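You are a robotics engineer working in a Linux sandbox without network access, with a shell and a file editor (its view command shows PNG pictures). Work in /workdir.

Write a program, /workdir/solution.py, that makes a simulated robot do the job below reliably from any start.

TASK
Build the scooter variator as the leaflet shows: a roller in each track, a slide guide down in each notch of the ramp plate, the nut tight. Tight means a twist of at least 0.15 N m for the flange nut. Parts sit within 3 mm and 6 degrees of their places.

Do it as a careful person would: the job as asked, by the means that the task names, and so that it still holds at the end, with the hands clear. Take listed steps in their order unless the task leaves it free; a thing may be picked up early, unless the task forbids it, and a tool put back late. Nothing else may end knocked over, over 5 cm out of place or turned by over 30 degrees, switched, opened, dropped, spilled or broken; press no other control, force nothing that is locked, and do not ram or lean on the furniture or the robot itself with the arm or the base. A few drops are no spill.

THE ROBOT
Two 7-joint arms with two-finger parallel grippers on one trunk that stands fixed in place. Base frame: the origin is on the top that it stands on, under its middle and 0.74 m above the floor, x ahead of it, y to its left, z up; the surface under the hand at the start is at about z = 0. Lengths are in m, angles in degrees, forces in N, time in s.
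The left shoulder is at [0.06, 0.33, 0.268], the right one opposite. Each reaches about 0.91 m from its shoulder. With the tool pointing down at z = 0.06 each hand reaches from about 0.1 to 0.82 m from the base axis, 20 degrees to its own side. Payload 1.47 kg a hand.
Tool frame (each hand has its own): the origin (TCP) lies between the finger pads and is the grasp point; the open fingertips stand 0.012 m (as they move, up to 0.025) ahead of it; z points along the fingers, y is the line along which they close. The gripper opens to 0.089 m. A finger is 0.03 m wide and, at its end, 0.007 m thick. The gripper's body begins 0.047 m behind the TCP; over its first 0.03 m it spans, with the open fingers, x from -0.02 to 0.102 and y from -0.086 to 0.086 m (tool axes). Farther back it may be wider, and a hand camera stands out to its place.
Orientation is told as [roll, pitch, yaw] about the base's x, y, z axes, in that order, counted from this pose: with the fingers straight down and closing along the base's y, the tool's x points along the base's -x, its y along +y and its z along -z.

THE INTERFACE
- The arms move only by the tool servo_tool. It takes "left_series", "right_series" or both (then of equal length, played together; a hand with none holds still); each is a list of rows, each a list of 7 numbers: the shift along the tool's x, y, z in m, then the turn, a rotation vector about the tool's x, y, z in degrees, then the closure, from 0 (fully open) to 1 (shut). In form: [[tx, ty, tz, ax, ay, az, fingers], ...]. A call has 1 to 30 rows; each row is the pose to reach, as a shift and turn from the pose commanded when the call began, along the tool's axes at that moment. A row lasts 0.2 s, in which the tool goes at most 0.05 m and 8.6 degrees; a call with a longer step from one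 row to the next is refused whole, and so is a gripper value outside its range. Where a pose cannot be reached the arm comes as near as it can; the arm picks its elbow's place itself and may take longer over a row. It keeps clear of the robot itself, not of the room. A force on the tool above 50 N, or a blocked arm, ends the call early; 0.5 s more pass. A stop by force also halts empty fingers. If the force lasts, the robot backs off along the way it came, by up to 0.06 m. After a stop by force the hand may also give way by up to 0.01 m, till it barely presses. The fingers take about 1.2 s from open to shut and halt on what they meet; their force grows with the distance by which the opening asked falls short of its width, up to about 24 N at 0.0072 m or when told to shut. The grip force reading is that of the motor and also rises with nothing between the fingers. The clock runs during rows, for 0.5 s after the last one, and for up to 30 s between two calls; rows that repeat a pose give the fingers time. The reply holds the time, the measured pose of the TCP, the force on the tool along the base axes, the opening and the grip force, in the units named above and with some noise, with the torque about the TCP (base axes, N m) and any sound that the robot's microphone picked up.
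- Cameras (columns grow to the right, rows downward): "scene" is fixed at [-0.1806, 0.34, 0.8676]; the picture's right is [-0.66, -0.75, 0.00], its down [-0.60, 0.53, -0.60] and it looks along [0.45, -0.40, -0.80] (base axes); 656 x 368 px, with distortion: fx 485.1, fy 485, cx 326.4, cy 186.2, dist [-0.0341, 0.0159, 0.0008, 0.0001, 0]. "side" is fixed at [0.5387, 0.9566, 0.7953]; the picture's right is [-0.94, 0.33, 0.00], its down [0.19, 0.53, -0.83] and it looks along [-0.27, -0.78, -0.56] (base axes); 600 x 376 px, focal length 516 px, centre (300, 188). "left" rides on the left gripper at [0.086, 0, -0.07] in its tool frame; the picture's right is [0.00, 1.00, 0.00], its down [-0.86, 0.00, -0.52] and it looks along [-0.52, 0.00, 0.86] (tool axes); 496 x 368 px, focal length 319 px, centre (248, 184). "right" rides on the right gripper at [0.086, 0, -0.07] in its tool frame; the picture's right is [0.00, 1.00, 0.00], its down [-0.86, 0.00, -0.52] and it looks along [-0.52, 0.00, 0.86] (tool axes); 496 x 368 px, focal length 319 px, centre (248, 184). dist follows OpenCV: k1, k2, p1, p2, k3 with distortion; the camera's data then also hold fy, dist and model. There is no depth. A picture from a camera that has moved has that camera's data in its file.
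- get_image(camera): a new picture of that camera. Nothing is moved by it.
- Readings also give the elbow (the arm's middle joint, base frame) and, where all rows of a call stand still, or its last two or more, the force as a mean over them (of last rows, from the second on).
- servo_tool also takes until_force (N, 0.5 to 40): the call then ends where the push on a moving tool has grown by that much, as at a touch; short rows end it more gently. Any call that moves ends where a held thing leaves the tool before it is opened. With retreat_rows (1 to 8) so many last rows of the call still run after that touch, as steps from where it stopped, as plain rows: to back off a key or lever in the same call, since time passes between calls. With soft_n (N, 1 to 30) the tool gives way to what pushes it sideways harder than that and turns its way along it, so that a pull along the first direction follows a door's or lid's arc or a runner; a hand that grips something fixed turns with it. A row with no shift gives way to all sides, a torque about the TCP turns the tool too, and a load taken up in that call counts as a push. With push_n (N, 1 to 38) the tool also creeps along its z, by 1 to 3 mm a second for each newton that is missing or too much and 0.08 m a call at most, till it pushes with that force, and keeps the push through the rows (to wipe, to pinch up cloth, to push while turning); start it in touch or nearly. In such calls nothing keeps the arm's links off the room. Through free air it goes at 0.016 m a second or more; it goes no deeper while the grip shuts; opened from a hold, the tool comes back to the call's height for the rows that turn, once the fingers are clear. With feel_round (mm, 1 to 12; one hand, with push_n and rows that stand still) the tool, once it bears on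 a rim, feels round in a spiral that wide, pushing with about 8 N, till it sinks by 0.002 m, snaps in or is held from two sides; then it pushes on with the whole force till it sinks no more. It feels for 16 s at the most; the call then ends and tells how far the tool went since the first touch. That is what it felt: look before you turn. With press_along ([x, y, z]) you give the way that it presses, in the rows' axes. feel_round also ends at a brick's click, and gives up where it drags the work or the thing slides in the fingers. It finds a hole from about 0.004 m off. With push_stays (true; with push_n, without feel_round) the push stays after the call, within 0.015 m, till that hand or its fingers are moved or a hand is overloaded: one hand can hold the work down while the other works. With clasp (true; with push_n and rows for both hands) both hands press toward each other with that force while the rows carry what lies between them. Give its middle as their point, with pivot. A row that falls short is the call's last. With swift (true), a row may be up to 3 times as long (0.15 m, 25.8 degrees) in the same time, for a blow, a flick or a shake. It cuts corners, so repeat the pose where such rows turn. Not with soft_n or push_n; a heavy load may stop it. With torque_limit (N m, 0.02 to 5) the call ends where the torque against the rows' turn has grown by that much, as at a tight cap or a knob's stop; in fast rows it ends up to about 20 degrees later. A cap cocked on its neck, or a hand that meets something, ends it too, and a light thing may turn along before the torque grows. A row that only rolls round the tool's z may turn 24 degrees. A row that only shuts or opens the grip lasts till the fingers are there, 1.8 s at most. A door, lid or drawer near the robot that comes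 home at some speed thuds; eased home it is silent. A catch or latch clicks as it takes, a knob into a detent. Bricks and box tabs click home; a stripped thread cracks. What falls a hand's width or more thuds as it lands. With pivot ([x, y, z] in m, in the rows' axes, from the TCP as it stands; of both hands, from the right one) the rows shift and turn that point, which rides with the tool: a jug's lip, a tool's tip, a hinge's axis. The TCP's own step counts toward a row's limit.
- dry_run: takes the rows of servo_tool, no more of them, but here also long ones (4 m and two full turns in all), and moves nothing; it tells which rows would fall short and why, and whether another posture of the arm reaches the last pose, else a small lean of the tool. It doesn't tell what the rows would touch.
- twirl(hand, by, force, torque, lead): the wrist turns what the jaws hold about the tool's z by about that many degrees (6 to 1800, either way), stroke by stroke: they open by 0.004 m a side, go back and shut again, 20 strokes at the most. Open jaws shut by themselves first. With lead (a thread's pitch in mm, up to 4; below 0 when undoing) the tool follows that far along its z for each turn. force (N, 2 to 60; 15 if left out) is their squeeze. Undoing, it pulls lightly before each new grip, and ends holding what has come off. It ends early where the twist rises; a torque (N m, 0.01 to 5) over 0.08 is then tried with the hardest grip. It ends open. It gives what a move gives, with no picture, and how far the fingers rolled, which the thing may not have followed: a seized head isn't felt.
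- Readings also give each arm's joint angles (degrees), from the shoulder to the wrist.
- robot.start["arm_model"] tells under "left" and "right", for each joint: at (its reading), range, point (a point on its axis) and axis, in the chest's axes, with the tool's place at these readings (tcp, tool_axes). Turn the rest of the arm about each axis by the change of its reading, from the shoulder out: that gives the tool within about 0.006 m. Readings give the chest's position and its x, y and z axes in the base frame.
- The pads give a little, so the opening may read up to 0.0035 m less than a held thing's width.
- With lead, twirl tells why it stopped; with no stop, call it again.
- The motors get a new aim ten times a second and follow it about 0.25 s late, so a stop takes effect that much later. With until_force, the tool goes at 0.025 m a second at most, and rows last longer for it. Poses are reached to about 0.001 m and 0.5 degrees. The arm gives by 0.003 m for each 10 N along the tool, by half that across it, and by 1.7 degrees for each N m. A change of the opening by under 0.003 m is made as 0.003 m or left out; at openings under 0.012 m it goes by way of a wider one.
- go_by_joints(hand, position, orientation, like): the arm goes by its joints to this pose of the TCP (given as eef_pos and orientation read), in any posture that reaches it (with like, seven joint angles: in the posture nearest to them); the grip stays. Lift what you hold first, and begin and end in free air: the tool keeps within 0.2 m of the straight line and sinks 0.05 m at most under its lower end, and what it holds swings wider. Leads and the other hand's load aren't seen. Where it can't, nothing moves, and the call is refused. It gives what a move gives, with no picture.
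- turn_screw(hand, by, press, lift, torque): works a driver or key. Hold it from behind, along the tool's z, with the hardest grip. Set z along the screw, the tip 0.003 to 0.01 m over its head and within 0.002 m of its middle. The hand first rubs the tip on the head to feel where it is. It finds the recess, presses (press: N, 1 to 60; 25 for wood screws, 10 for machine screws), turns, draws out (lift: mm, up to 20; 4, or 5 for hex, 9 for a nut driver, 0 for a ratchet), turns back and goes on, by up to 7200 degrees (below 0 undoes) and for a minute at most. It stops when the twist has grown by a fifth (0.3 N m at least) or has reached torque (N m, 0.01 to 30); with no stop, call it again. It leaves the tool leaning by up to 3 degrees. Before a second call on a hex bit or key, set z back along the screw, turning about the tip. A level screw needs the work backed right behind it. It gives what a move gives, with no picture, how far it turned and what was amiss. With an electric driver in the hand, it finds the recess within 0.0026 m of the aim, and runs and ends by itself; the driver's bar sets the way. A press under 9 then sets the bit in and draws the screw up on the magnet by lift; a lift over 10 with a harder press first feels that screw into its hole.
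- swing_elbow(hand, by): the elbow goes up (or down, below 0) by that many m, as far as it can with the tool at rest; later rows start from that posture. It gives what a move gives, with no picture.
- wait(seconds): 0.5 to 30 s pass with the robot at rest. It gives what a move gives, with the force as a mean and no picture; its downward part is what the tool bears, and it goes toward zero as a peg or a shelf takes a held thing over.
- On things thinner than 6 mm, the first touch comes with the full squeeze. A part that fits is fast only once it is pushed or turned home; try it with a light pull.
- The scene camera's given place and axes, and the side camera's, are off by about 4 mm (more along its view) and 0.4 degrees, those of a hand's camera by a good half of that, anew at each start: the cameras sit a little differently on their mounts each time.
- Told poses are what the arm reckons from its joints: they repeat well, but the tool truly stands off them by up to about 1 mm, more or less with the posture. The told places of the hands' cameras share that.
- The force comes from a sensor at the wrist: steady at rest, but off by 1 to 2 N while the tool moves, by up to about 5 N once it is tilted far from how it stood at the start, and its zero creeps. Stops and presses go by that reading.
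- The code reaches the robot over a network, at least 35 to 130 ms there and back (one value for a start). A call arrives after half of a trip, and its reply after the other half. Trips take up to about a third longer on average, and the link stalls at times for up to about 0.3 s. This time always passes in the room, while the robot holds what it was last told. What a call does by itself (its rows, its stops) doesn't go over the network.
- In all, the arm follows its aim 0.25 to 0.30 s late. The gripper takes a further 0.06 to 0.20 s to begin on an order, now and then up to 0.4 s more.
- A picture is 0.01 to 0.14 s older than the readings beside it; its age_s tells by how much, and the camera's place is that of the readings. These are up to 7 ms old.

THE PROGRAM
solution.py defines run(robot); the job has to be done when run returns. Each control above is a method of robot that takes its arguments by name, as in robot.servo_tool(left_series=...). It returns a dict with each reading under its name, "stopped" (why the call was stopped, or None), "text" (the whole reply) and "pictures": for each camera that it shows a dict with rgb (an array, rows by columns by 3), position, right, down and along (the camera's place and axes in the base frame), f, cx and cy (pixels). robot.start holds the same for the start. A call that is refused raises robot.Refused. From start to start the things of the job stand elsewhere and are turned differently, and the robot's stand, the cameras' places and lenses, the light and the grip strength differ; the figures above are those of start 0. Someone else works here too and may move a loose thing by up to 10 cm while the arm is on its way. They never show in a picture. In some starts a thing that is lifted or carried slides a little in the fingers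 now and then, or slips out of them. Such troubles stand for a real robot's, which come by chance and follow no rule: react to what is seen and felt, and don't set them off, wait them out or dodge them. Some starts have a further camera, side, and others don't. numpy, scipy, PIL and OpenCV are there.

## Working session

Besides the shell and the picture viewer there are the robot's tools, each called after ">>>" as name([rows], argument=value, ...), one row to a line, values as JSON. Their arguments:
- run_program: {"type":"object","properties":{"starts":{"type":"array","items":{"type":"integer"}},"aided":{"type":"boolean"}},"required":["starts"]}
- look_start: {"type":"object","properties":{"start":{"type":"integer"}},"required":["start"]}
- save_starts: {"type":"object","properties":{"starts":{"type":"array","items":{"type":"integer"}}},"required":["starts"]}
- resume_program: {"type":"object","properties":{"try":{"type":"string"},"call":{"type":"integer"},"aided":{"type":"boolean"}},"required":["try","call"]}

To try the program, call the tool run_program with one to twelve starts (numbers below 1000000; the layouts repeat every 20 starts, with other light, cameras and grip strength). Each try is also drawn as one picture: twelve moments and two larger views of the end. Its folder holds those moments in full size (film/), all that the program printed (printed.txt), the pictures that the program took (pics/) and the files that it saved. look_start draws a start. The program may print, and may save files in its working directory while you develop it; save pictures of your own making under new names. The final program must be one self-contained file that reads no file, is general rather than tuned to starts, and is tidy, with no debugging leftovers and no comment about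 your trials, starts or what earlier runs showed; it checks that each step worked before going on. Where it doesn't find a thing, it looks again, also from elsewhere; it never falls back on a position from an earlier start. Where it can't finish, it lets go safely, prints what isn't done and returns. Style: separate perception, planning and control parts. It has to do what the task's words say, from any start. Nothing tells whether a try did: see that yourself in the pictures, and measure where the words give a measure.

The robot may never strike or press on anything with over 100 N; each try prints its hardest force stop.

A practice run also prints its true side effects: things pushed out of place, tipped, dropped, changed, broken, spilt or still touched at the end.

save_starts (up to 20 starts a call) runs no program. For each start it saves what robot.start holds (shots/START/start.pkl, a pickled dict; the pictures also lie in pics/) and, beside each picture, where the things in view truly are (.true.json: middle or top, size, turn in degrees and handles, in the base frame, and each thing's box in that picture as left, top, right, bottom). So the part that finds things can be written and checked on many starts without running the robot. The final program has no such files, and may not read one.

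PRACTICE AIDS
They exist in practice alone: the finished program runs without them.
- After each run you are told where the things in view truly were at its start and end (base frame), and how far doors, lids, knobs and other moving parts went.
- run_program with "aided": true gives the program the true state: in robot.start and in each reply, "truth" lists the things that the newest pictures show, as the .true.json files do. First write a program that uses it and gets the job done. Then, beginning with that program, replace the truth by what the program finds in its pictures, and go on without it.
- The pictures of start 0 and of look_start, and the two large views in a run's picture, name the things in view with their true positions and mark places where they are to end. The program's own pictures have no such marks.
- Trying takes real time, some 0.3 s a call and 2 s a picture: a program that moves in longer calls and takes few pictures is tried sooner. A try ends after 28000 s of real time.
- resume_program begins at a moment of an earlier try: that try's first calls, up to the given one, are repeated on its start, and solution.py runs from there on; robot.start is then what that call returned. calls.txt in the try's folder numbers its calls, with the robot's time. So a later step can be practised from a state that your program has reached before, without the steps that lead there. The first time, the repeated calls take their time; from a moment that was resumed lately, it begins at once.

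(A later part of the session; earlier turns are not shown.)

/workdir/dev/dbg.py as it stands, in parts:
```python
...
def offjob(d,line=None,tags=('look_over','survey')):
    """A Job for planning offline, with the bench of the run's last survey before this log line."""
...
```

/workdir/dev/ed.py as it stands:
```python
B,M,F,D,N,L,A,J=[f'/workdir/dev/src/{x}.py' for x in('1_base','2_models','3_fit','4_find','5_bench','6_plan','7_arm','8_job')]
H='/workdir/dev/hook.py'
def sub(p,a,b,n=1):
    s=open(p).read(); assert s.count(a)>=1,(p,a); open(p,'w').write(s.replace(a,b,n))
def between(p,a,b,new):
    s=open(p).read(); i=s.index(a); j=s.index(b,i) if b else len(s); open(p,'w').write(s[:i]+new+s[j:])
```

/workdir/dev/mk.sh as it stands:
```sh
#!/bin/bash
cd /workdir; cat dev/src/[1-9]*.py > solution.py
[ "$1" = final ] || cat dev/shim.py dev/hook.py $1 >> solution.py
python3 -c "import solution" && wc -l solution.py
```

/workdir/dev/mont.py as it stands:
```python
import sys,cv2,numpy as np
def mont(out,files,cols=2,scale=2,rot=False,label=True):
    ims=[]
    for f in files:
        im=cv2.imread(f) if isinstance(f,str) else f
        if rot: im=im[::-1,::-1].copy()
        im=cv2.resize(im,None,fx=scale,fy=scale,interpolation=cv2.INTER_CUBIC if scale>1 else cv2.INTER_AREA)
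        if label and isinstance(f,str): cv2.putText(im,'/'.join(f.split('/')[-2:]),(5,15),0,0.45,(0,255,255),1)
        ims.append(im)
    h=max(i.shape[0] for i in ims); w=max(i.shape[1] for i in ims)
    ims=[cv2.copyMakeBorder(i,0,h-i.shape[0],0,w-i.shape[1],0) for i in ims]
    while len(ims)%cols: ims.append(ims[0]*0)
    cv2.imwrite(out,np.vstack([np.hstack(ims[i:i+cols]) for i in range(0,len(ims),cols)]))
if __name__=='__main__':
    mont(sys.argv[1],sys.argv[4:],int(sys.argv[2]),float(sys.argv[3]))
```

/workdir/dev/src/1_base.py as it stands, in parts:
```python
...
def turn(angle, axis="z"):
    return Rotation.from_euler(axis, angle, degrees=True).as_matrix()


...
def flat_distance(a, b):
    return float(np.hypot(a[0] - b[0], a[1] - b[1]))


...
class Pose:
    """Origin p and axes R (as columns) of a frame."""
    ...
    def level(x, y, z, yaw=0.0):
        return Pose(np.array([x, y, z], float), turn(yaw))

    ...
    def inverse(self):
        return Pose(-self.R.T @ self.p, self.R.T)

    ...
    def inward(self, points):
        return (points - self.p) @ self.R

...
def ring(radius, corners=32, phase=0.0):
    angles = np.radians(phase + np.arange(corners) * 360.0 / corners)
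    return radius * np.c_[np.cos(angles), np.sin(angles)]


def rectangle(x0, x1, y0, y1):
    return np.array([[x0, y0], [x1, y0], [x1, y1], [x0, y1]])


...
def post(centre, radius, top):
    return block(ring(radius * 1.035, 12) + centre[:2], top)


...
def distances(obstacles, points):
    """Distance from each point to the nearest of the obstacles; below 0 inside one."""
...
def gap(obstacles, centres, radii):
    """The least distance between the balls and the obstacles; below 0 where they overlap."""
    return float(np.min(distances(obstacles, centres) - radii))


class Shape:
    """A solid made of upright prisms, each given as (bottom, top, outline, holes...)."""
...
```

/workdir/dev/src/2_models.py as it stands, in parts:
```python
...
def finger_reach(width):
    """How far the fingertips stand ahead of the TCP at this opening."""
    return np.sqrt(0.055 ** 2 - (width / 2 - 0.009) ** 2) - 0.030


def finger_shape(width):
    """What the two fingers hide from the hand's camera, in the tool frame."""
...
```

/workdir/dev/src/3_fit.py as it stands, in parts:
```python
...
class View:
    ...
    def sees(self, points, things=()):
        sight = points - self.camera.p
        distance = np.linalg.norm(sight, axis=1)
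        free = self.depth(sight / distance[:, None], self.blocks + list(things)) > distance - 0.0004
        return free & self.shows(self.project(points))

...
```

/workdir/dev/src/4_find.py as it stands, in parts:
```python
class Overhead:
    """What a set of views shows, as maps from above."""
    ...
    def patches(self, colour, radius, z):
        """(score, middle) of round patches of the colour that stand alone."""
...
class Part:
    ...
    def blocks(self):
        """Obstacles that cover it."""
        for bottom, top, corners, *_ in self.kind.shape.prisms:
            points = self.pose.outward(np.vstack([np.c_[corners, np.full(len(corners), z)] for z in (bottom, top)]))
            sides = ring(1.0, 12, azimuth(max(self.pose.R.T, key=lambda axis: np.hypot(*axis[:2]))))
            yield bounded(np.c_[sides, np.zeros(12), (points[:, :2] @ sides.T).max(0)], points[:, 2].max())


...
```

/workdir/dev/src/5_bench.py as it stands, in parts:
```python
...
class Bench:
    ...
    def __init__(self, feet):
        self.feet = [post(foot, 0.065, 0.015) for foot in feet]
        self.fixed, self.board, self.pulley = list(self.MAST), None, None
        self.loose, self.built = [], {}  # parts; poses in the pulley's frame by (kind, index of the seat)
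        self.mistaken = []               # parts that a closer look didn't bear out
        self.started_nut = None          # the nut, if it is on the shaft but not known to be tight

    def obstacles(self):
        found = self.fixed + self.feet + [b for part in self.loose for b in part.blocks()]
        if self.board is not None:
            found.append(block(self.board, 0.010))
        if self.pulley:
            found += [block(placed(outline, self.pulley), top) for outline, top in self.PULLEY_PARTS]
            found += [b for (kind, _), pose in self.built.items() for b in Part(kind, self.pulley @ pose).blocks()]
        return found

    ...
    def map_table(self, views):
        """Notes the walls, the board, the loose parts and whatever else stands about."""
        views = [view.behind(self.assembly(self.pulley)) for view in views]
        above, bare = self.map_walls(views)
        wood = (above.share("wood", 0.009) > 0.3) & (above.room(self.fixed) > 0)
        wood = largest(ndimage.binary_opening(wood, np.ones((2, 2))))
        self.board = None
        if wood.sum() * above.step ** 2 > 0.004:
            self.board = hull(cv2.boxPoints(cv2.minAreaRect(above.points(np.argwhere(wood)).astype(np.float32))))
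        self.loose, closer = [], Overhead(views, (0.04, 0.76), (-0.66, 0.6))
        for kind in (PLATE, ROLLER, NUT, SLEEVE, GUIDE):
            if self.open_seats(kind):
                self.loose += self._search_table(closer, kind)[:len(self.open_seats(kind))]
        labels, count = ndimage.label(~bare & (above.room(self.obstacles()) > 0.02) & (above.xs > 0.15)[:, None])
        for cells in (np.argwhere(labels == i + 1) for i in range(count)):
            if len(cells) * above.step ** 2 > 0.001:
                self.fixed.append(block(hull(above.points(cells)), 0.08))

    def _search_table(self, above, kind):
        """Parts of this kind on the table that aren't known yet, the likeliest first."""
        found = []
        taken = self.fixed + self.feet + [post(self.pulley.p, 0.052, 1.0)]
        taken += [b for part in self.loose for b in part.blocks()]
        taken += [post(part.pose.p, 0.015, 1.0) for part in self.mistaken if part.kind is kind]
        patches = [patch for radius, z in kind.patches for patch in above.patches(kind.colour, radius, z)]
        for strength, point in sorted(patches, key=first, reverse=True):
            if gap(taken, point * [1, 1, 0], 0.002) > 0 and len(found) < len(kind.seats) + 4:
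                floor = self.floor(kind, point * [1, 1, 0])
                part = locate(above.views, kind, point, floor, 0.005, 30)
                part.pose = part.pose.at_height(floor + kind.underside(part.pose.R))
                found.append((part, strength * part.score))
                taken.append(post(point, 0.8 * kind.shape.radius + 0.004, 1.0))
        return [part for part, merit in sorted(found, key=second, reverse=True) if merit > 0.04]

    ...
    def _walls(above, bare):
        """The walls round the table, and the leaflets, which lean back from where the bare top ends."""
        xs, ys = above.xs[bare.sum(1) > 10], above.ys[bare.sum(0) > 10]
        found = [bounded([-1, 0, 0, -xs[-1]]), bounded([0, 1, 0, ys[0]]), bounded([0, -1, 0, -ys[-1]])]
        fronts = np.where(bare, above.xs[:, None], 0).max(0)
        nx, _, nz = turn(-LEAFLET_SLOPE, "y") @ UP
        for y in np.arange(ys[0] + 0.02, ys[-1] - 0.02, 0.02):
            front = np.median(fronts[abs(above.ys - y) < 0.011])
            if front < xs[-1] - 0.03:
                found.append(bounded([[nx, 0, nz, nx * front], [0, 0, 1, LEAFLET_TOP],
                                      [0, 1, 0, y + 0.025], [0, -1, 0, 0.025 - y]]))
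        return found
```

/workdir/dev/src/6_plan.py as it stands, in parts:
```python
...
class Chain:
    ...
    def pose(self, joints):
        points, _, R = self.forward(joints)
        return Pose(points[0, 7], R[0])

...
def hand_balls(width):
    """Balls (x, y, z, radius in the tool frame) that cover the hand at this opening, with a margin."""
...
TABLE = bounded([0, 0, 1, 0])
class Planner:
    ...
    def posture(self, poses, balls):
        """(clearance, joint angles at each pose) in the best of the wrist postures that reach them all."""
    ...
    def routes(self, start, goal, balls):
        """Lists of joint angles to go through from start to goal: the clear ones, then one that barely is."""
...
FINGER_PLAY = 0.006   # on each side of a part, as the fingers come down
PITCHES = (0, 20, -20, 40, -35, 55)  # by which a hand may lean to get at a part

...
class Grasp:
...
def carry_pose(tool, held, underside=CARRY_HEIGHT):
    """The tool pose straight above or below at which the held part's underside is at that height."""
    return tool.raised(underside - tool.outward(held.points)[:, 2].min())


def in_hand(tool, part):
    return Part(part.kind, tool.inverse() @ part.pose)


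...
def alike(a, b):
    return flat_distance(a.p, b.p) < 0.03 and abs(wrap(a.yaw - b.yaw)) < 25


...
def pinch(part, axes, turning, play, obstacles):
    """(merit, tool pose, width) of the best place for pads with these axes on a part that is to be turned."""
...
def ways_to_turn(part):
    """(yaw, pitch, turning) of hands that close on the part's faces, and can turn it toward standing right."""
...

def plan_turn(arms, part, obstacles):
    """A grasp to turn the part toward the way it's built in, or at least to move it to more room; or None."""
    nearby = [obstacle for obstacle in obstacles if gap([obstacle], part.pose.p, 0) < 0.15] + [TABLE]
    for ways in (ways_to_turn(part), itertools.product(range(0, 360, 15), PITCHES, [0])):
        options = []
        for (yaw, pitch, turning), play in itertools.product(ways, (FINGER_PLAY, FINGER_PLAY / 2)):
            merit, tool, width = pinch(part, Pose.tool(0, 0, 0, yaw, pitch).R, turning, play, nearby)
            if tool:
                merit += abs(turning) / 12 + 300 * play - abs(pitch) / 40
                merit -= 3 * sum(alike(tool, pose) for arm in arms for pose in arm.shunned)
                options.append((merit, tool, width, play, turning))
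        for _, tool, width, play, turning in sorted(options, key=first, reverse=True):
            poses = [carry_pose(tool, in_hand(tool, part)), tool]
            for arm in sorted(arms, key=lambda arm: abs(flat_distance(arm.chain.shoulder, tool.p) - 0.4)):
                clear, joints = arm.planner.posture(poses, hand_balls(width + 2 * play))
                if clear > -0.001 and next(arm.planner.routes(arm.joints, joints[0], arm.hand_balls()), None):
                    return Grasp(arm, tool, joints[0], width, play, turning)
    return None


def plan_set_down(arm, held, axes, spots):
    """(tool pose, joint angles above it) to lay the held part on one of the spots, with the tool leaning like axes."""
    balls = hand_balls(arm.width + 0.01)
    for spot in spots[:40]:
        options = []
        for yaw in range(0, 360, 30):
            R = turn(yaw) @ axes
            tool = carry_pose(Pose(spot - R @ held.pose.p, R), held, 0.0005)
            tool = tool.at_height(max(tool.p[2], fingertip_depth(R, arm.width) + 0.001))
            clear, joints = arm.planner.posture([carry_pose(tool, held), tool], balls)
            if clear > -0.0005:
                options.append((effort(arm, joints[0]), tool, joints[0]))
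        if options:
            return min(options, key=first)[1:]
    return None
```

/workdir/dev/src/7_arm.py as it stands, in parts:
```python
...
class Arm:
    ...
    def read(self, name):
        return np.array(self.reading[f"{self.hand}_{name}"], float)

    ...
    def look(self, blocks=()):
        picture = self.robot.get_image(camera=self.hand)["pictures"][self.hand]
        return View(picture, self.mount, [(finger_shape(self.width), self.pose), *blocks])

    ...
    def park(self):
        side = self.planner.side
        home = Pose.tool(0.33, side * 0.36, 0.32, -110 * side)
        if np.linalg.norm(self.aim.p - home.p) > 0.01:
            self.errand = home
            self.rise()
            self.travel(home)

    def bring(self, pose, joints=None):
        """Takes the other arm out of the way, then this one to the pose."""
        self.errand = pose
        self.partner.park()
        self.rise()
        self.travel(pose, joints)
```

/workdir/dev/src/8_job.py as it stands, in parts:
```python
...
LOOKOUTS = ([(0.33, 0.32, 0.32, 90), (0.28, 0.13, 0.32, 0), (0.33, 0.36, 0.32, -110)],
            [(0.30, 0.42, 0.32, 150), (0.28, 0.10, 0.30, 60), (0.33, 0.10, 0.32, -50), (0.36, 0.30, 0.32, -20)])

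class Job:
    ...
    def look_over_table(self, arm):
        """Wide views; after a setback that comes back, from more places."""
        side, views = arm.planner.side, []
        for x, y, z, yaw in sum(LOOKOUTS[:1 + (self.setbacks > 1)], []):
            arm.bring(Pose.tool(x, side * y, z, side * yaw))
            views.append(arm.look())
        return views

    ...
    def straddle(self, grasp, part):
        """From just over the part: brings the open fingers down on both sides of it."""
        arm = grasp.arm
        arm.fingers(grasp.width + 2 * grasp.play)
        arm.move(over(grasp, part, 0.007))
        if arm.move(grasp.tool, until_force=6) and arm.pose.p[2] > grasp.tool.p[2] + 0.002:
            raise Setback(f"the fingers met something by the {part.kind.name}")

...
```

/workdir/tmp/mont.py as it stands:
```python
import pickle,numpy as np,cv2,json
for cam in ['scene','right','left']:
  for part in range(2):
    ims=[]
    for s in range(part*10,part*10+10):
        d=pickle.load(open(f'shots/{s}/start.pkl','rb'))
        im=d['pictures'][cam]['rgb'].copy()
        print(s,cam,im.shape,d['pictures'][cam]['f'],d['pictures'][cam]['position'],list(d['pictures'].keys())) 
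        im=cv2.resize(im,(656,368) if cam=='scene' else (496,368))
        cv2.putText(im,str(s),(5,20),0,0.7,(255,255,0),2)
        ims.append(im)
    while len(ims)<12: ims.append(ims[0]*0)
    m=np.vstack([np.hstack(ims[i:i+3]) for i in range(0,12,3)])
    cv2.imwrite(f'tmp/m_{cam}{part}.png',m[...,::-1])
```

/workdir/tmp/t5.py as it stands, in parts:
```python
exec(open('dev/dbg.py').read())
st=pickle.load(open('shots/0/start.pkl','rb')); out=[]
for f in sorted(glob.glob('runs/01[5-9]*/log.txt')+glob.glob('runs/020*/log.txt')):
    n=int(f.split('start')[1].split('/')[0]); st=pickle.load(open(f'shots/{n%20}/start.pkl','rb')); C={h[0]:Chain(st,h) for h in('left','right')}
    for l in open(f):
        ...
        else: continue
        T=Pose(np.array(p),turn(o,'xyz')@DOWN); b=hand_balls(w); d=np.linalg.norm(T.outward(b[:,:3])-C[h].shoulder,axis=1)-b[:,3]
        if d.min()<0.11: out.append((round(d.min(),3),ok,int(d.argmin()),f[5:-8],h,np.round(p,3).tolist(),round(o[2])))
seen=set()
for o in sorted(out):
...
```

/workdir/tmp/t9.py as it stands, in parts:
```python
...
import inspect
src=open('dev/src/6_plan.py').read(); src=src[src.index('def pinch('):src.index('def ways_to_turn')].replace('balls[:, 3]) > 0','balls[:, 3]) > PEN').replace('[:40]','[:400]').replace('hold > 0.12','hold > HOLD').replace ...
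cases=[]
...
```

```bash
cd /workdir && cat > tmp/ed1.py <<'E'
exec(open('dev/ed.py').read())
between(L,'def pinch(','def ways_to_turn','''def pinch(part, axes, turning, play, obstacles, margin):
    """(merit, tool pose, width) of the best place for pads with these axes on a part that is to be turned; or None."""
    points = (part.points - part.pose.p) @ axes
    x, z = np.mgrid[-0.02:0.021:0.002, -0.016:0.013:0.001].reshape(2, -1)  # where the fingers end
    inside = np.minimum(0.015 - abs(points[:, 0] - x[:, None]), z[:, None] - points[:, 2])
    hold, faces = 1.0, []
    for outward in (points[:, 1], -points[:, 1]):
        faces.append(np.where(inside > -0.001, outward, 0.0).max(1))
        touching = abs(outward - faces[-1][:, None]) < 0.0005
        hold = np.minimum(hold, (np.clip(inside / 0.004, 0, 1) * touching).sum(1) / (touching.sum(1) + 1))
    widths = faces[0] + faces[1]
    after = (axes @ turn(turning, "y"))[2]
    drop = (points @ after).min() - (x * after[0] + z * after[2] - 0.015 * abs(after[0]))
    merit = 10 * np.minimum(hold, 0.4) - 200 * np.maximum(drop, 0) - 30 * abs(x) - 100 * widths
    lowest = part.pose.p[2] + x * axes[2, 0] + z * axes[2, 2] - 0.015 * abs(axes[2, 0])
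    good = np.flatnonzero((hold > 0.1) & (lowest > 0.002) & (widths > 0.008) & (widths < 0.07))
    tcps = part.pose.p + np.c_[x, faces[0] - widths / 2, z - finger_reach(np.minimum(widths, 0.07))] @ axes.T
    balls = hand_balls(widths[good].max(initial=0.0) + 2 * play)
    room = distances(obstacles, tcps[good, None] + balls[:, :3] @ axes.T) - balls[:, 3]
    best = max(good[(room > margin).all(1)], key=merit.item, default=None)
    return None if best is None else (merit[best], Pose(tcps[best], axes), widths[best])


''')
between(L,'def plan_turn(','def plan_set_down','''def plan_turn(arms, part, obstacles):
    """A grasp to turn the part toward the way it's built in, or at least to move it to more room; or None."""
    nearby = [obstacle for obstacle in obstacles if gap([obstacle], part.pose.p, 0) < 0.12] + [TABLE]
    roomy = itertools.product(ways_to_turn(part), (FINGER_PLAY, FINGER_PLAY / 2))
    cramped = itertools.product(itertools.product(range(0, 360, 15), PITCHES, [0]), [FINGER_PLAY / 3])
    for ways, margin in ((roomy, 0.0), (cramped, -0.0016)):
        options = []
        for (yaw, pitch, turning), play in ways:
            found = pinch(part, Pose.tool(0, 0, 0, yaw, pitch).R, turning, play, nearby, margin)
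            if found:
                merit, tool, width = found
                merit += abs(turning) / 12 + 300 * play - abs(pitch) / 40
                merit -= 3 * sum(alike(tool, pose) for arm in arms for pose in arm.shunned)
                options.append((merit, tool, width, play, turning))
        for _, tool, width, play, turning in sorted(options, key=first, reverse=True):
            poses = [carry_pose(tool, in_hand(tool, part)), tool]
            for arm in sorted(arms, key=lambda arm: abs(flat_distance(arm.chain.shoulder, tool.p) - 0.4)):
                clear, joints = arm.planner.posture(poses, hand_balls(width + 2 * play))
                if clear > margin - 0.001 and any(arm.planner.routes(arm.joints, joints[0], arm.hand_balls())):
                    return Grasp(arm, tool, joints[0], width, play, turning)
    return None


''')
sub(L,'(0, 20, -20, 40, -35, 55)','(0, 20, -20, 35, -35, 55)')
sub(J,'arm.pose.p[2] > grasp.tool.p[2] + 0.002','arm.pose.p[2] > grasp.tool.p[2] + 0.003')
sub(N,'front = np.median(fronts[abs(above.ys - y) < 0.011])','front = np.median(fronts[abs(above.ys - y) < 0.027])')
between(N,'        taken = self.fixed + self.feet','        patches = [patch for radius, z in kind.patches for patch in above.patches(kind.colour, radius, z)]','''        taken = self.feet + [post(self.pulley.p, 0.052, 1.0)] + [b for part in self.loose for b in part.blocks()]
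        taken += [post(part.pose.p, 0.015, 1.0) for part in self.mistaken if part.kind is kind]
''')
sub(N,'''            if gap(taken, point * [1, 1, 0], 0.002) > 0 and len(found) < len(kind.seats) + 4:
''','''            is_new = gap(taken, point * [1, 1, 0], 0.002) > 0 and gap(self.fixed, point, 0.002) > 0
            if is_new and len(found) < len(kind.seats) + 4:
''')
sub(N,'Overhead(views, (0.04, 0.76), (-0.66, 0.6))','Overhead(views, (-0.06, 0.76), (-0.7, 0.7))')
E
python3 tmp/ed1.py; python3 tmp/t8.py
```

```text
15 [0.5187 0.5111 0.0098] 0.64 2 -0.002 Tl yaw0 p0 t0 w24 play0.002 low8.8 inhand[-10.       0.      23.9239] 1.7s
15 [ 0.3288 -0.0261  0.0469] 0.57 48 0.126 Tl yaw-165 p20 t0 w24 play0.002 low43.1 inhand[-12.       0.      21.9176] 3.8s
15 [ 0.3533 -0.044   0.047 ] 0.61 43 0.107 Tr yaw-75 p20 t0 w24 play0.002 low42.3 inhand[-12.       0.      20.9219] 3.7s
15 [0.516  0.507  0.0096] 1.0 0 0.0 Tl yaw42 p-35 t0 w15 play0.003 low2.8 inhand[-4.     -0.     29.9767] 0.5s
17 [0.1305 0.317  0.0097] 0.51 1 0.251 Tl yaw-189 p-35 t0 w15 play0.006 low3.4 inhand[ 4.     -0.0207 24.9793] 0.5s
17 [0.3233 0.007  0.0464] 0.47 55 0.153 Tl yaw-15 p-20 t0 w24 play0.002 low43.3 inhand[14.      0.     21.9178] 3.7s
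17 [0.042  0.063  0.0096] 1.0 0 0.019 Tl yaw60 p55 t0 w23 play0.002 low2.6 inhand[-10.      -0.      19.9508] 1.7s
```

```bash
cd /workdir && cat > tmp/t10.py <<'E'
exec(open('dev/dbg.py').read())
job=offjob('runs/025_start17'); job.bench.map_table(job.views)
v0=job.views[0]; rel=v0.tool.inverse()@v0.told
mast=[(Shape(0.05,(0,0.06,ring(0.05,12)),(0.085,0.105,rectangle(-0.09,0.073,-0.025,0.025)),(0.1,0.8,rectangle(-0.05,0.012,-0.015,0.015)),(0,0.33,ring(0.05,12)+[0.06,0.33]),(0,0.33,ring(0.05,12)+[0.06,-0.33])),Pose.level(0,0,0))]
xs=np.arange(-0.04,0.77,0.04); ys=np.arange(0.72,-0.01,-0.02); pts=np.array([[x,y,0.01] for x in xs for y in ys])
def cov(L):
    n=np.zeros(len(pts),int)
    for s in (1,-1):
        for x,y,z,yaw in L:
            T=Pose.tool(x,s*y,z,s*yaw); v=copy.copy(v0); v.camera=T@rel; v.blocks=[(finger_shape(0.03),T)]+mast; n+=v.sees(pts)&(v.camera.inward(pts)[:,2]>0)
    return n.reshape(len(xs),-1)
extra=[(0.24,0.17,0.32,-150),(0.26,0.50,0.32,175),(0.40,0.48,0.33,40)]
A,B_,C=cov(LOOKOUTS[0]),cov(sum(LOOKOUTS,[])),cov(sum(LOOKOUTS,[])+extra)
for i in range(len(xs))[::-1]: print(f'{xs[i]:5.2f}',*[''.join('.123456789'[min(k,9)] for k in M[i]) for M in (A,B_,C)],sep=' | ')
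for e in extra: print(e,[round(a.planner.posture([Pose.tool(e[0],a.planner.side*e[1],e[2],a.planner.side*e[3])],hand_balls(0.089))[0],3) for a in job.arms])
print([o[0] for o in job.bench.fixed[3:6]])
E
python3 tmp/t10.py
```

```text
 0.76 | 11........................11111111... | 11......1111111......121123333333211. | 22......2222222111111121123333333211.
 0.72 | 1111111...................11111111... | 1111111.11111111111111122234443322112 | 2221111.12222222222221122234443322112
 0.68 | 11111111222211.......1111111111111... | 1111111133332211112212224454444322222 | 2222211134443322223323224454444322222
 0.64 | .1111111122222221.....11111221111.... | .111111123333333322211224567743331122 | 1222222124444444433322324567743331122
 0.60 | ....111112222222222222111123444443322 | ....111124443333333443256678987765646 | 1111222225554444444554356678987765646
 0.56 | ....111111222222222333332224444443332 | ....111133444443333444676779888897777 | ..11222244555554444555786779888897777
 0.52 | ....111111122222223333333223444443344 | ....111233344444434444556668889998898 | 1...222344455555545555667668889998898
 0.48 | ......1111112222233333332223333333344 | .....13233334444455545555556888889999 | 1111124344445555566656655556888889999
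 0.44 | ........11111222333333332233333333344 | ...1111133433444555555654466668899999 | 1112222244544555666665654466668899999
 0.40 | 1..........11222333333332233333333344 | 1111111122233434555555566676776688999 | 2222222233344545665555566676776688999
 0.36 | 1111111111111123333333332223333322222 | 2222222222333345554556665667777766788 | 3333333333444456554556665667777988999
 0.32 | 1111111111111123333333332222322222222 | 2222222222222345666665665556766666668 | 4444444444444556777775665557888888889
 0.28 | 1111111111111122333333332222233333222 | 2222222222233455666667776555577777654 | 4444444444444566777778888677799999876
 0.24 | ...........11222233333332222234444444 | 1111111111123555566666665556568888766 | 3333333332234666677788888878789999988
 0.20 | ........11112222222222221122222222222 | 1111112233334444444555554455444455444 | 2223333344445555566778887777666677666
 0.16 | ....111111122222222222221121111112222 | 1111332233344444444444443454333323444 | 2222443344455556666777776786555545666
 0.12 | ....11111112222222222222111211111111. | 11.1222333344444444444443334222222232 | 2212333444455555777777776666444444454
 0.08 | ....11111111122222....2211112211..... | ....11222222234433....4433323311..... | 111122333333345655....77566555331111.
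 0.04 | ..1111111111111221.....11111111...... | ..1122222221112331.....22232211...... | 112232233332212442....1344544321111..
 0.00 | 111111111111111..1.......11111....... | 111222222211111111.....1122111....... | 2222222333222111221...12234331.111...
-0.04 | 1111111111................1111....... | 1222222221....111.......111111....... | 2322222332111.11111..111222332...11..
(0.24, 0.17, 0.32, -150) [0.09, 0.076]
(0.26, 0.5, 0.32, 175) [0.096, 0.028]
(0.4, 0.48, 0.33, 40) [0.143, 0.066]
[array([-1.   ,  0.   ,  0.   , -0.736]), array([ 0.   ,  1.   ,  0.   , -0.636]), array([ 0.   , -1.   ,  0.   , -0.796])]
```

```bash
cd /workdir && cat > tmp/ed1.py <<'E'
exec(open('dev/ed.py').read())
sub(J,'''(0.33, 0.10, 0.32, -50), (0.36, 0.30, 0.32, -20)])''','''(0.33, 0.10, 0.32, -50), (0.36, 0.30, 0.32, -20),
             (0.24, 0.17, 0.32, -150), (0.26, 0.50, 0.32, 175)])''')
sub(J,'''            arm.bring(Pose.tool(x, side * y, z, side * yaw))
            views.append(arm.look())
''','''            lookout = Pose.tool(x, side * y, z, side * yaw)
            arm.partner.park()
            if arm.planner.posture([lookout], arm.hand_balls())[0] > 0.005:
                arm.bring(lookout)
                views.append(arm.look())
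''')
E
python3 tmp/ed1.py; sed -n '872,922p' runs/025_start17/log.txt | grep -v "# off" | sed -e 's/\([0-9]\.[0-9][0-9][0-9]\)[0-9]*/\1/g' -e 's/it found no way there; nothing moved//' -e "s/'hand': 'left', //" -e 's/, /,/g' -e 's/F\[[^]]*\]//' | cut -c1-175 | awk 'NR<12 || NR%5==0'
```

```text
   # seated roller d[0.6,0.9,-0.2] r[-0.4,-0.2,0.3] 0.43
598 t=1108.3 go_by l [0.170,0.316,0.134] [0.0,-25.0,-179.8]  w=0.021 J[5,-49,-2,170,1,84,4]   
599 t=1109.3 servo l [0.170,0.316,0.134] [0.0,-25.1,-179.9]  w=0.027 J[5,-49,-2,170,1,84,4]   
600 picture 190 left examine roller
   # locate roller [131.7,316.9,9.6] [90.0,0.0,-7.8] 0.57
601 t=1111.7 go_by l [0.152,0.282,0.134] [0.0,-25.1,119.9]  w=0.027 J[35,-55,10,173,-1,86,-21]   
602 picture 191 left examine roller
   # locate roller [131.3,317.3,9.9] [90.0,-0.1,168.1] 0.57
   # turn ('left','[143.5,315.0,31.2] [180.0,35.0,-11.8]',np.float64(0.014),0.006,0)
603 go_by_joints REFUSED  {'position': [0.143,0.315,0.118],'like': [10.586,-39.738,0.631,170.132,-0.081,84.604,-0.818],'orientation': [0.0,-35.0,168.208]}
604 go_by_joints REFUSED  {'position': [0.148,0.299,0.125],'like': [22.593,-47.569,5.115,171.366,-0.590,85.252,-11.059],'orientation': [1.332,-29.440,143.326]}
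608 t=1115.2 go_by l [0.265,0.124,0.169] [0.1,-0.5,115.9]  w=0.027 J[45,-32,0,156,0,57,-19]   
613 t=1119.3 go_by l [0.188,0.284,0.122] [0.6,-26.1,159.3]  w=0.027 J[18,-38,1,167,1,78,-2]   
618 t=1122.6 go_by l [0.332,0.230,0.170] [0.2,-0.1,158.9]  w=0.027 J[19,-32,1,156,1,56,-2]   
623 go_by_joints REFUSED  {'position': [0.143,0.315,0.118],'like': [10.586,-39.738,0.631,170.132,-0.081,84.604,-0.818],'orientation': [0.0,-35.0,168.208]}
628 go_by_joints REFUSED  {'position': [0.143,0.315,0.118],'like': [10.586,-39.738,0.631,170.132,-0.081,84.604,-0.818],'orientation': [0.0,-35.0,168.208]}
633 t=1133.3 go_by l [0.165,0.297,0.119] [0.3,-30.4,161.3]  w=0.027 J[16,-39,1,168,0,81,-2]   
638 t=1136.8 go_by l [0.246,0.312,0.132] [-0.1,-17.7,173.6]  w=0.027 J[5,-36,1,163,0,70,-1]   
643 go_by_joints REFUSED  {'position': [0.143,0.315,0.118],'like': [10.586,-39.738,0.631,170.132,-0.081,84.604,-0.818],'orientation': [0.0,-35.0,168.208]}
```

```bash
cd /workdir && sed -e "s#glob.glob('runs/020\*/log.txt')#glob.glob('runs/02[05]*/log.txt')#" -e "s#d=np.linalg.norm(T.outward(b\[:,:3\])-C\[h\].shoulder,axis=1)-b\[:,3\]#d=np.linalg.norm((T.outward(b[:,:3])-C[h].shoulder)[:,:2],axis=1)-b[:,3]#" -e "s/d.min()<0.11/d.min()<0.088/" tmp/t5.py > tmp/t5b.py; python3 tmp/t5b.py | head -32
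```

```text
0.057 ok 20 018_start4 r [0.193, -0.283, 0.116] 103
0.058 ok 44 018_start4 l [0.175, 0.24, 0.062] -2
0.06 REF 0 025_start17 l [0.143, 0.315, 0.118] 168
0.06 ok 44 018_start4 l [0.175, 0.241, 0.115] 0
0.061 REF 0 025_start17 l [0.144, 0.315, 0.118] 168
0.061 ok 44 018_start4 l [0.177, 0.24, 0.036] 0
0.062 REF 20 018_start4 r [0.193, -0.283, 0.116] 111
0.062 ok 20 018_start4 r [0.192, -0.283, 0.115] 90
0.063 REF 20 018_start4 r [0.193, -0.283, 0.117] 118
0.063 ok 20 018_start4 r [0.193, -0.283, 0.133] 88
0.065 REF 0 025_start17 l [0.148, 0.299, 0.126] 143
0.065 ok 44 020_start13 l [0.24, 0.291, 0.042] -7
0.066 ok 44 020_start13 l [0.24, 0.29, 0.124] -7
0.068 REF 0 025_start17 l [0.15, 0.291, 0.13] 131
0.068 ok 21 018_start4 r [0.193, -0.284, 0.047] 88
0.068 ok 44 017_start1 r [0.159, -0.216, 0.115] 90
0.069 ok 44 017_start1 r [0.159, -0.216, 0.115] 90
0.07 ok 0 025_start17 l [0.151, 0.287, 0.132] 126
0.071 ok 0 025_start17 l [0.151, 0.283, 0.135] 120
0.072 ok 0 025_start17 l [0.15, 0.282, 0.135] 120
0.073 ok 0 025_start17 l [0.151, 0.282, 0.135] 120
0.075 ok 22 025_start17 l [0.165, 0.337, 0.134] -150
0.076 ok 20 017_start1 r [0.156, -0.214, 0.059] 112
0.076 ok 22 025_start17 l [0.166, 0.338, 0.135] -150
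0.08 ok 21 017_start1 r [0.156, -0.214, 0.117] 113
0.08 ok 44 018_start8 r [0.238, -0.262, 0.115] 0
0.081 ok 44 018_start8 r [0.238, -0.262, 0.029] 0
0.081 ok 44 020_start13 l [0.235, 0.247, 0.07] -7
0.082 ok 44 020_start13 l [0.234, 0.248, 0.125] -6
0.083 ok 44 018_start9 r [0.246, -0.276, 0.118] 37
0.083 ok 44 020_start13 l [0.235, 0.247, 0.043] -6
0.084 REF 44 020_start13 l [0.243, 0.335, 0.215] 33
```

```bash
cd /workdir && cat > tmp/ed1.py <<'E'
exec(open('dev/ed.py').read())
sub(N,'self.feet = [post(foot, 0.065, 0.015) for foot in feet]','self.feet = feet')
sub(N,'found = self.fixed + self.feet + [b for part in self.loose for b in part.blocks()]','found = self.fixed + [post(foot, 0.07, 0.025) for foot in self.feet]\n        found += [b for part in self.loose for b in part.blocks()]')
sub(N,'''taken = self.feet + [post(self.pulley.p, 0.052, 1.0)] + [b for part in self.loose for b in part.blocks()]
''','''taken = [post(middle, 0.053, 1.0) for middle in (*self.feet, self.pulley.p)]
        taken += [b for part in self.loose for b in part.blocks()]
''')
E
python3 tmp/ed1.py; python3 tmp/t8.py | grep "0.1305"; sed -i "s/^PLAN=.*/PLAN={'sleeve':['pulley'],'roller':['pulley',None,None,None,None,'pulley'],'ramp plate':['path'],'slide guide':['table','pulley',None,'table',None,'path'],'flange nut':['table','pulley']}/" dev/drops.py; dev/mk.sh dev/drops.py; cat > dev/ev.sh <<'E'
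#!/bin/bash
grep -n "DROP\|PRINT\|# stray\|# turn" /workdir/runs/$1*/log.txt | sed -e 's/   # //' -e 's/PRINT Setback: //' -e 's/np.float64//' -e 's/, /,/g' | cut -c1-${2:-110}
E
chmod +x dev/ev.sh
```

```text
17 [0.1305 0.317  0.0097] 0.51 1 0.251 NONE 1.5s
1767 solution.py
```

>>> run_program(starts=[16,18], aided=true)

```text
start 16: the program ran to its end; ended at 724 s after 378 calls; force stops 0; side effects: none; picture: runs/028_start16/film.png
truly, at the start (base frame, m): steel sleeve middle [0.194, 0.146, 0.021], turned 73.0 degrees; roller weight middle [0.321, 0.258, 0.016], turned -8.0 degrees; roller weight middle [0.315, 0.214, 0.016], turned -8.0 degrees; roller weight middle [0.308, 0.171, 0.016], turned -8.0 degrees; roller weight middle [0.378, 0.249, 0.016], turned 172.0 degrees; roller weight middle [0.371, 0.206, 0.016], turned 172.0 degrees; roller weight middle [0.365, 0.162, 0.016], turned 172.0 degrees; ramp plate middle [0.371, -0.301, 0.007], turned -130.0 degrees; slide guide middle [0.355, -0.193, 0.009], turned -101.0 degrees; slide guide middle [0.475, 0.202, 0.009], turned 101.0 degrees; flange nut middle [0.259, -0.137, 0.006], turned 79.0 degrees; leaflet middle [0.611, 0.082, 0.133], turned -87.0 degrees; new brake pad middle [0.395, 0.556, 0.031], turned -90.0 degrees; pad stand middle [0.395, 0.58, 0.01], turned -90.0 degrees; new brake pad middle [0.395, 0.604, 0.031], turned 90.0 degrees; leaflet middle [0.624, 0.67, 0.133], turned -90.0 degrees
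truly, at the end (base frame, m): steel sleeve middle [0.341, 0.004, 0.055], turned 119.0 degrees; roller weight middle [0.321, 0.258, 0.016], turned -8.0 degrees; roller weight middle [0.315, 0.214, 0.016], turned -8.0 degrees; roller weight middle [0.308, 0.171, 0.016], turned -8.0 degrees; roller weight middle [0.378, 0.249, 0.016], turned 172.0 degrees; roller weight middle [0.371, 0.206, 0.016], turned 172.0 degrees; roller weight middle [0.365, 0.162, 0.016], turned 172.0 degrees; ramp plate middle [0.371, -0.301, 0.007], turned -130.0 degrees; slide guide middle [0.355, -0.193, 0.009], turned -101.0 degrees; slide guide middle [0.475, 0.202, 0.009], turned 101.0 degrees; slide guide middle [0.209, -0.085, 0.009], turned 152.0 degrees; flange nut middle [0.259, -0.137, 0.006], turned 79.0 degrees; roller board middle [0.343, 0.21, 0.004], turned -98.0 degrees; new brake pad middle [0.395, 0.556, 0.031], turned -90.0 degrees; pad pin middle [0.275, 0.596, 0.016], turned -88.0 degrees; pad stand middle [0.395, 0.58, 0.01], turned -90.0 degrees
Setback: the right arm has no free way to [-0.06 -0.19  0.12].
Setback: the right arm has no free way to [-0.08 -0.22  0.14].
Setback: the sleeve slipped out of the fingers.
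Setback: the sleeve isn't where it was seen.
Setback: the left arm has no free way to [-0.07  0.13  0.12].
Setback: the left arm has no free way to [-0.07  0.13  0.12].
Setback: the sleeve isn't where it was seen.
Setback: the sleeve isn't where it was seen.
Not done: 1 x sleeve, 6 x roller, 1 x ramp plate, 3 x slide guide, 1 x flange nut.

start 18: the program ran to its end; ended at 2795 s after 1576 calls; force stops 0; side effects: none; picture: runs/028_start18/film.png
truly, at the start (base frame, m): steel sleeve middle [0.361, 0.22, 0.021], turned -35.0 degrees; roller weight middle [0.165, 0.269, 0.016], turned 14.0 degrees; roller weight middle [0.176, 0.226, 0.016], turned 14.0 degrees; roller weight middle [0.186, 0.183, 0.016], turned 14.0 degrees; roller weight middle [0.221, 0.282, 0.016], turned -166.0 degrees; roller weight middle [0.231, 0.24, 0.016], turned -166.0 degrees; roller weight middle [0.242, 0.197, 0.016], turned -166.0 degrees; ramp plate middle [0.38, -0.127, 0.007], turned -106.0 degrees; slide guide middle [0.509, 0.401, 0.009], turned 10.0 degrees; slide guide middle [0.488, 0.353, 0.009], turned -174.0 degrees; slide guide middle [0.425, 0.342, 0.009], turned 119.0 degrees; flange nut middle [0.285, -0.072, 0.006], turned 88.0 degrees; leaflet middle [0.609, 0.086, 0.133], turned -92.0 degrees; new brake pad middle [0.395, 0.656, 0.031], turned -90.0 degrees; new brake pad middle [0.395, 0.704, 0.031], turned 90.0 degrees; pad stand middle [0.395, 0.68, 0.01], turned -90.0 degrees
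truly, at the end (base frame, m): steel sleeve middle [0.355, 0.09, 0.029], turned -128.0 degrees; roller weight middle [0.355, 0.063, 0.04], turned 90.0 degrees; roller weight middle [0.379, 0.104, 0.04], turned -151.0 degrees; roller weight middle [0.331, 0.104, 0.04], turned -30.0 degrees; roller weight middle [0.356, 0.118, 0.04], turned 90.0 degrees; roller weight middle [0.331, 0.076, 0.04], turned -150.0 degrees; roller weight middle [0.378, 0.076, 0.04], turned -30.0 degrees; ramp plate middle [0.355, 0.091, 0.057], turned -61.0 degrees; slide guide middle [0.376, 0.126, 0.053], turned 60.0 degrees; slide guide middle [0.52, 0.578, 0.007], turned 117.0 degrees; slide guide middle [0.314, 0.09, 0.053], turned 180.0 degrees; flange nut middle [0.355, 0.09, 0.07], turned 135.0 degrees; roller board middle [0.202, 0.233, 0.004], turned -76.0 degrees
Setback: the sleeve slipped out of the fingers.
Setback: no hand can take the sleeve.
Setback: the roller slipped out of the fingers.
Setback: the fingers met something by the roller.
Setback: the roller isn't where it was seen.
Setback: the roller slipped out of the fingers.
Setback: the roller isn't where it was seen.
Setback: the ramp plate slipped out of the fingers.
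Setback: the slide guide slipped out of the fingers.
Setback: the slide guide slipped out of the fingers.
solution.py:1720: UserWarning: Gimbal lock detected. Setting third angle to zero since it is not possible to uniquely determine all angles.
  try: fn(r,*a,**k)
Setback: the slide guide slipped out of the fingers.
Setback: stopped (left hand): the held thing left the tool; the commanded pose is now the measured one.
Setback: the fingers missed the slide guide.
Setback: the slide guide slipped out of the fingers.
Setback: no hand can take the slide guide.
Setback: no hand can take the slide guide.
Setback: the right arm has no free way to [-0.07 -0.2   0.12].
Setback: the right arm has no free way to [-0.07 -0.2   0.12].
Setback: the flange nut slipped out of the fingers.
Setback: stopped (right hand): the held thing left the tool; the commanded pose is now the measured one.
The variator is built and its nut is tight.
```

```bash
cd /workdir && ls dev dev/src runs | head -100 && wc -l dev/src/* && cat dev/mk.sh dev/drops.py dev/ev.sh dev/lg.sh dev/ed.py
```

```text
dev:
a1.py
c1.py
dbg.py
drops.py
e1.py
e2.py
e3.py
e4.py
e5.py
e6.py
e7.py
e8.py
e9.py
ed.py
ev.sh
fitgeo.py
geo.py
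hook.py
inhand.py
k0.py
lg.sh
lib0.py
mk.sh
model0.py
mont.py
raw.py
rep.py
res.py
shim.py
src

dev/src:
1_base.py
2_models.py
3_fit.py
4_find.py
5_bench.py
6_plan.py
7_arm.py
8_job.py

runs:
002_start0
003_start0
004_start0
005_start0
006_start0
007_start0
008_start0
009_start0
010_start0
011_start0
012_start1
012_start4
013_start10
013_start11
013_start2
013_start3
013_start5
013_start6
013_start7
013_start8
013_start9
014_start13
014_start16
014_start18
014_start19
015_start0
015_start12
015_start14
016_start0
016_start12
017_start1
017_start14
017_start2
017_start3
018_start4
018_start5
018_start6
018_start7
018_start8
018_start9
019_start4
020_start10
020_start11
020_start13
020_start7
021_start7
022_start10
023_start7
024_start7
025_start15
025_start17
026_start15
027_start15
028_start16
028_start18
  196 dev/src/1_base.py
  100 dev/src/2_models.py
  186 dev/src/3_fit.py
  208 dev/src/4_find.py
  147 dev/src/5_bench.py
  361 dev/src/6_plan.py
  166 dev/src/7_arm.py
  324 dev/src/8_job.py
 1688 total
#!/bin/bash
cd /workdir; cat dev/src/[1-9]*.py > solution.py
[ "$1" = final ] || cat dev/shim.py dev/hook.py $1 >> solution.py
python3 -c "import solution" && wc -l solution.py

# deliberate drops, to exercise the recovery
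PLAN={'sleeve':['pulley'],'roller':['pulley',None,None,None,None,'pulley'],'ramp plate':['path'],'slide guide':['table','pulley',None,'table',None,'path'],'flange nut':['table','pulley']}
_lower=Job.lower
def _dropping(self,arm,seating):
    kind=arm.held.kind; mode=PLAN[kind.name].pop(0) if PLAN[kind.name] else None
    if mode:
        rng=np.random.default_rng(int(arm.reading['t']*10)); r=arm.robot; goal=arm.chain.pose(seating.joints)
        if mode=='pulley':
            arm.travel(goal,seating.joints); arm.move(Pose(goal.p+np.r_[rng.uniform(-.015,.015,2),0.012],goal.R))
            if kind in (NUT,SLEEVE): arm.move(Pose(goal.p+0.028*heading(rng.uniform(0,360))+0.012*UP,goal.R))
        if mode=='path': arm.move(Pose(arm.aim.p+unit((goal.p-arm.aim.p)*[1,1,0])*0.03,arm.aim.R))
        r.f.write(f'   # DROP {kind.name} {mode} {arm.pose.p}\n')
        v=rng.normal(0,0.006 if mode!='pulley' else 0.002,2); c=1-(arm.width+0.02)/0.089; tw=rng.normal(0,3)
        r.servo_tool(**{arm.hand+'_series':[[v[0]*i,v[1]*i,0,0,tw*i,0,c] for i in (1,2,3)]})
        arm.reading=r.servo_tool(**{arm.hand+'_series':[[0,0,0,0,0,0,1]]}); arm.aim=arm.pose
        arm.check_hold()
    _lower(self,arm,seating)
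Job.lower=_dropping
#!/bin/bash
grep -n "DROP\|PRINT\|# stray\|# turn" /workdir/runs/$1*/log.txt | sed -e 's/   # //' -e 's/PRINT Setback: //' -e 's/np.float64//' -e 's/, /,/g' | cut -c1-${2:-110}
#!/bin/bash
# lg.sh run from to : compact log
grep -n "" /workdir/runs/$1*/log.txt | sed -n "$2,$3p" | grep -v "# off" | sed -e 's/J\[[^]]*\]//' -e 's/t=[0-9.]* //' -e "s/{'until_force': \([0-9]*\)}/uf\1/" -e 's/, /,/g' -e 's/  */ /g' | cut -c1-${4:-150}
B,M,F,D,N,L,A,J=[f'/workdir/dev/src/{x}.py' for x in('1_base','2_models','3_fit','4_find','5_bench','6_plan','7_arm','8_job')]
H='/workdir/dev/hook.py'
def sub(p,a,b,n=1):
    s=open(p).read(); assert s.count(a)>=1,(p,a); open(p,'w').write(s.replace(a,b,n))
def between(p,a,b,new):
    s=open(p).read(); i=s.index(a); j=s.index(b,i) if b else len(s); open(p,'w').write(s[:i]+new+s[j:])
```

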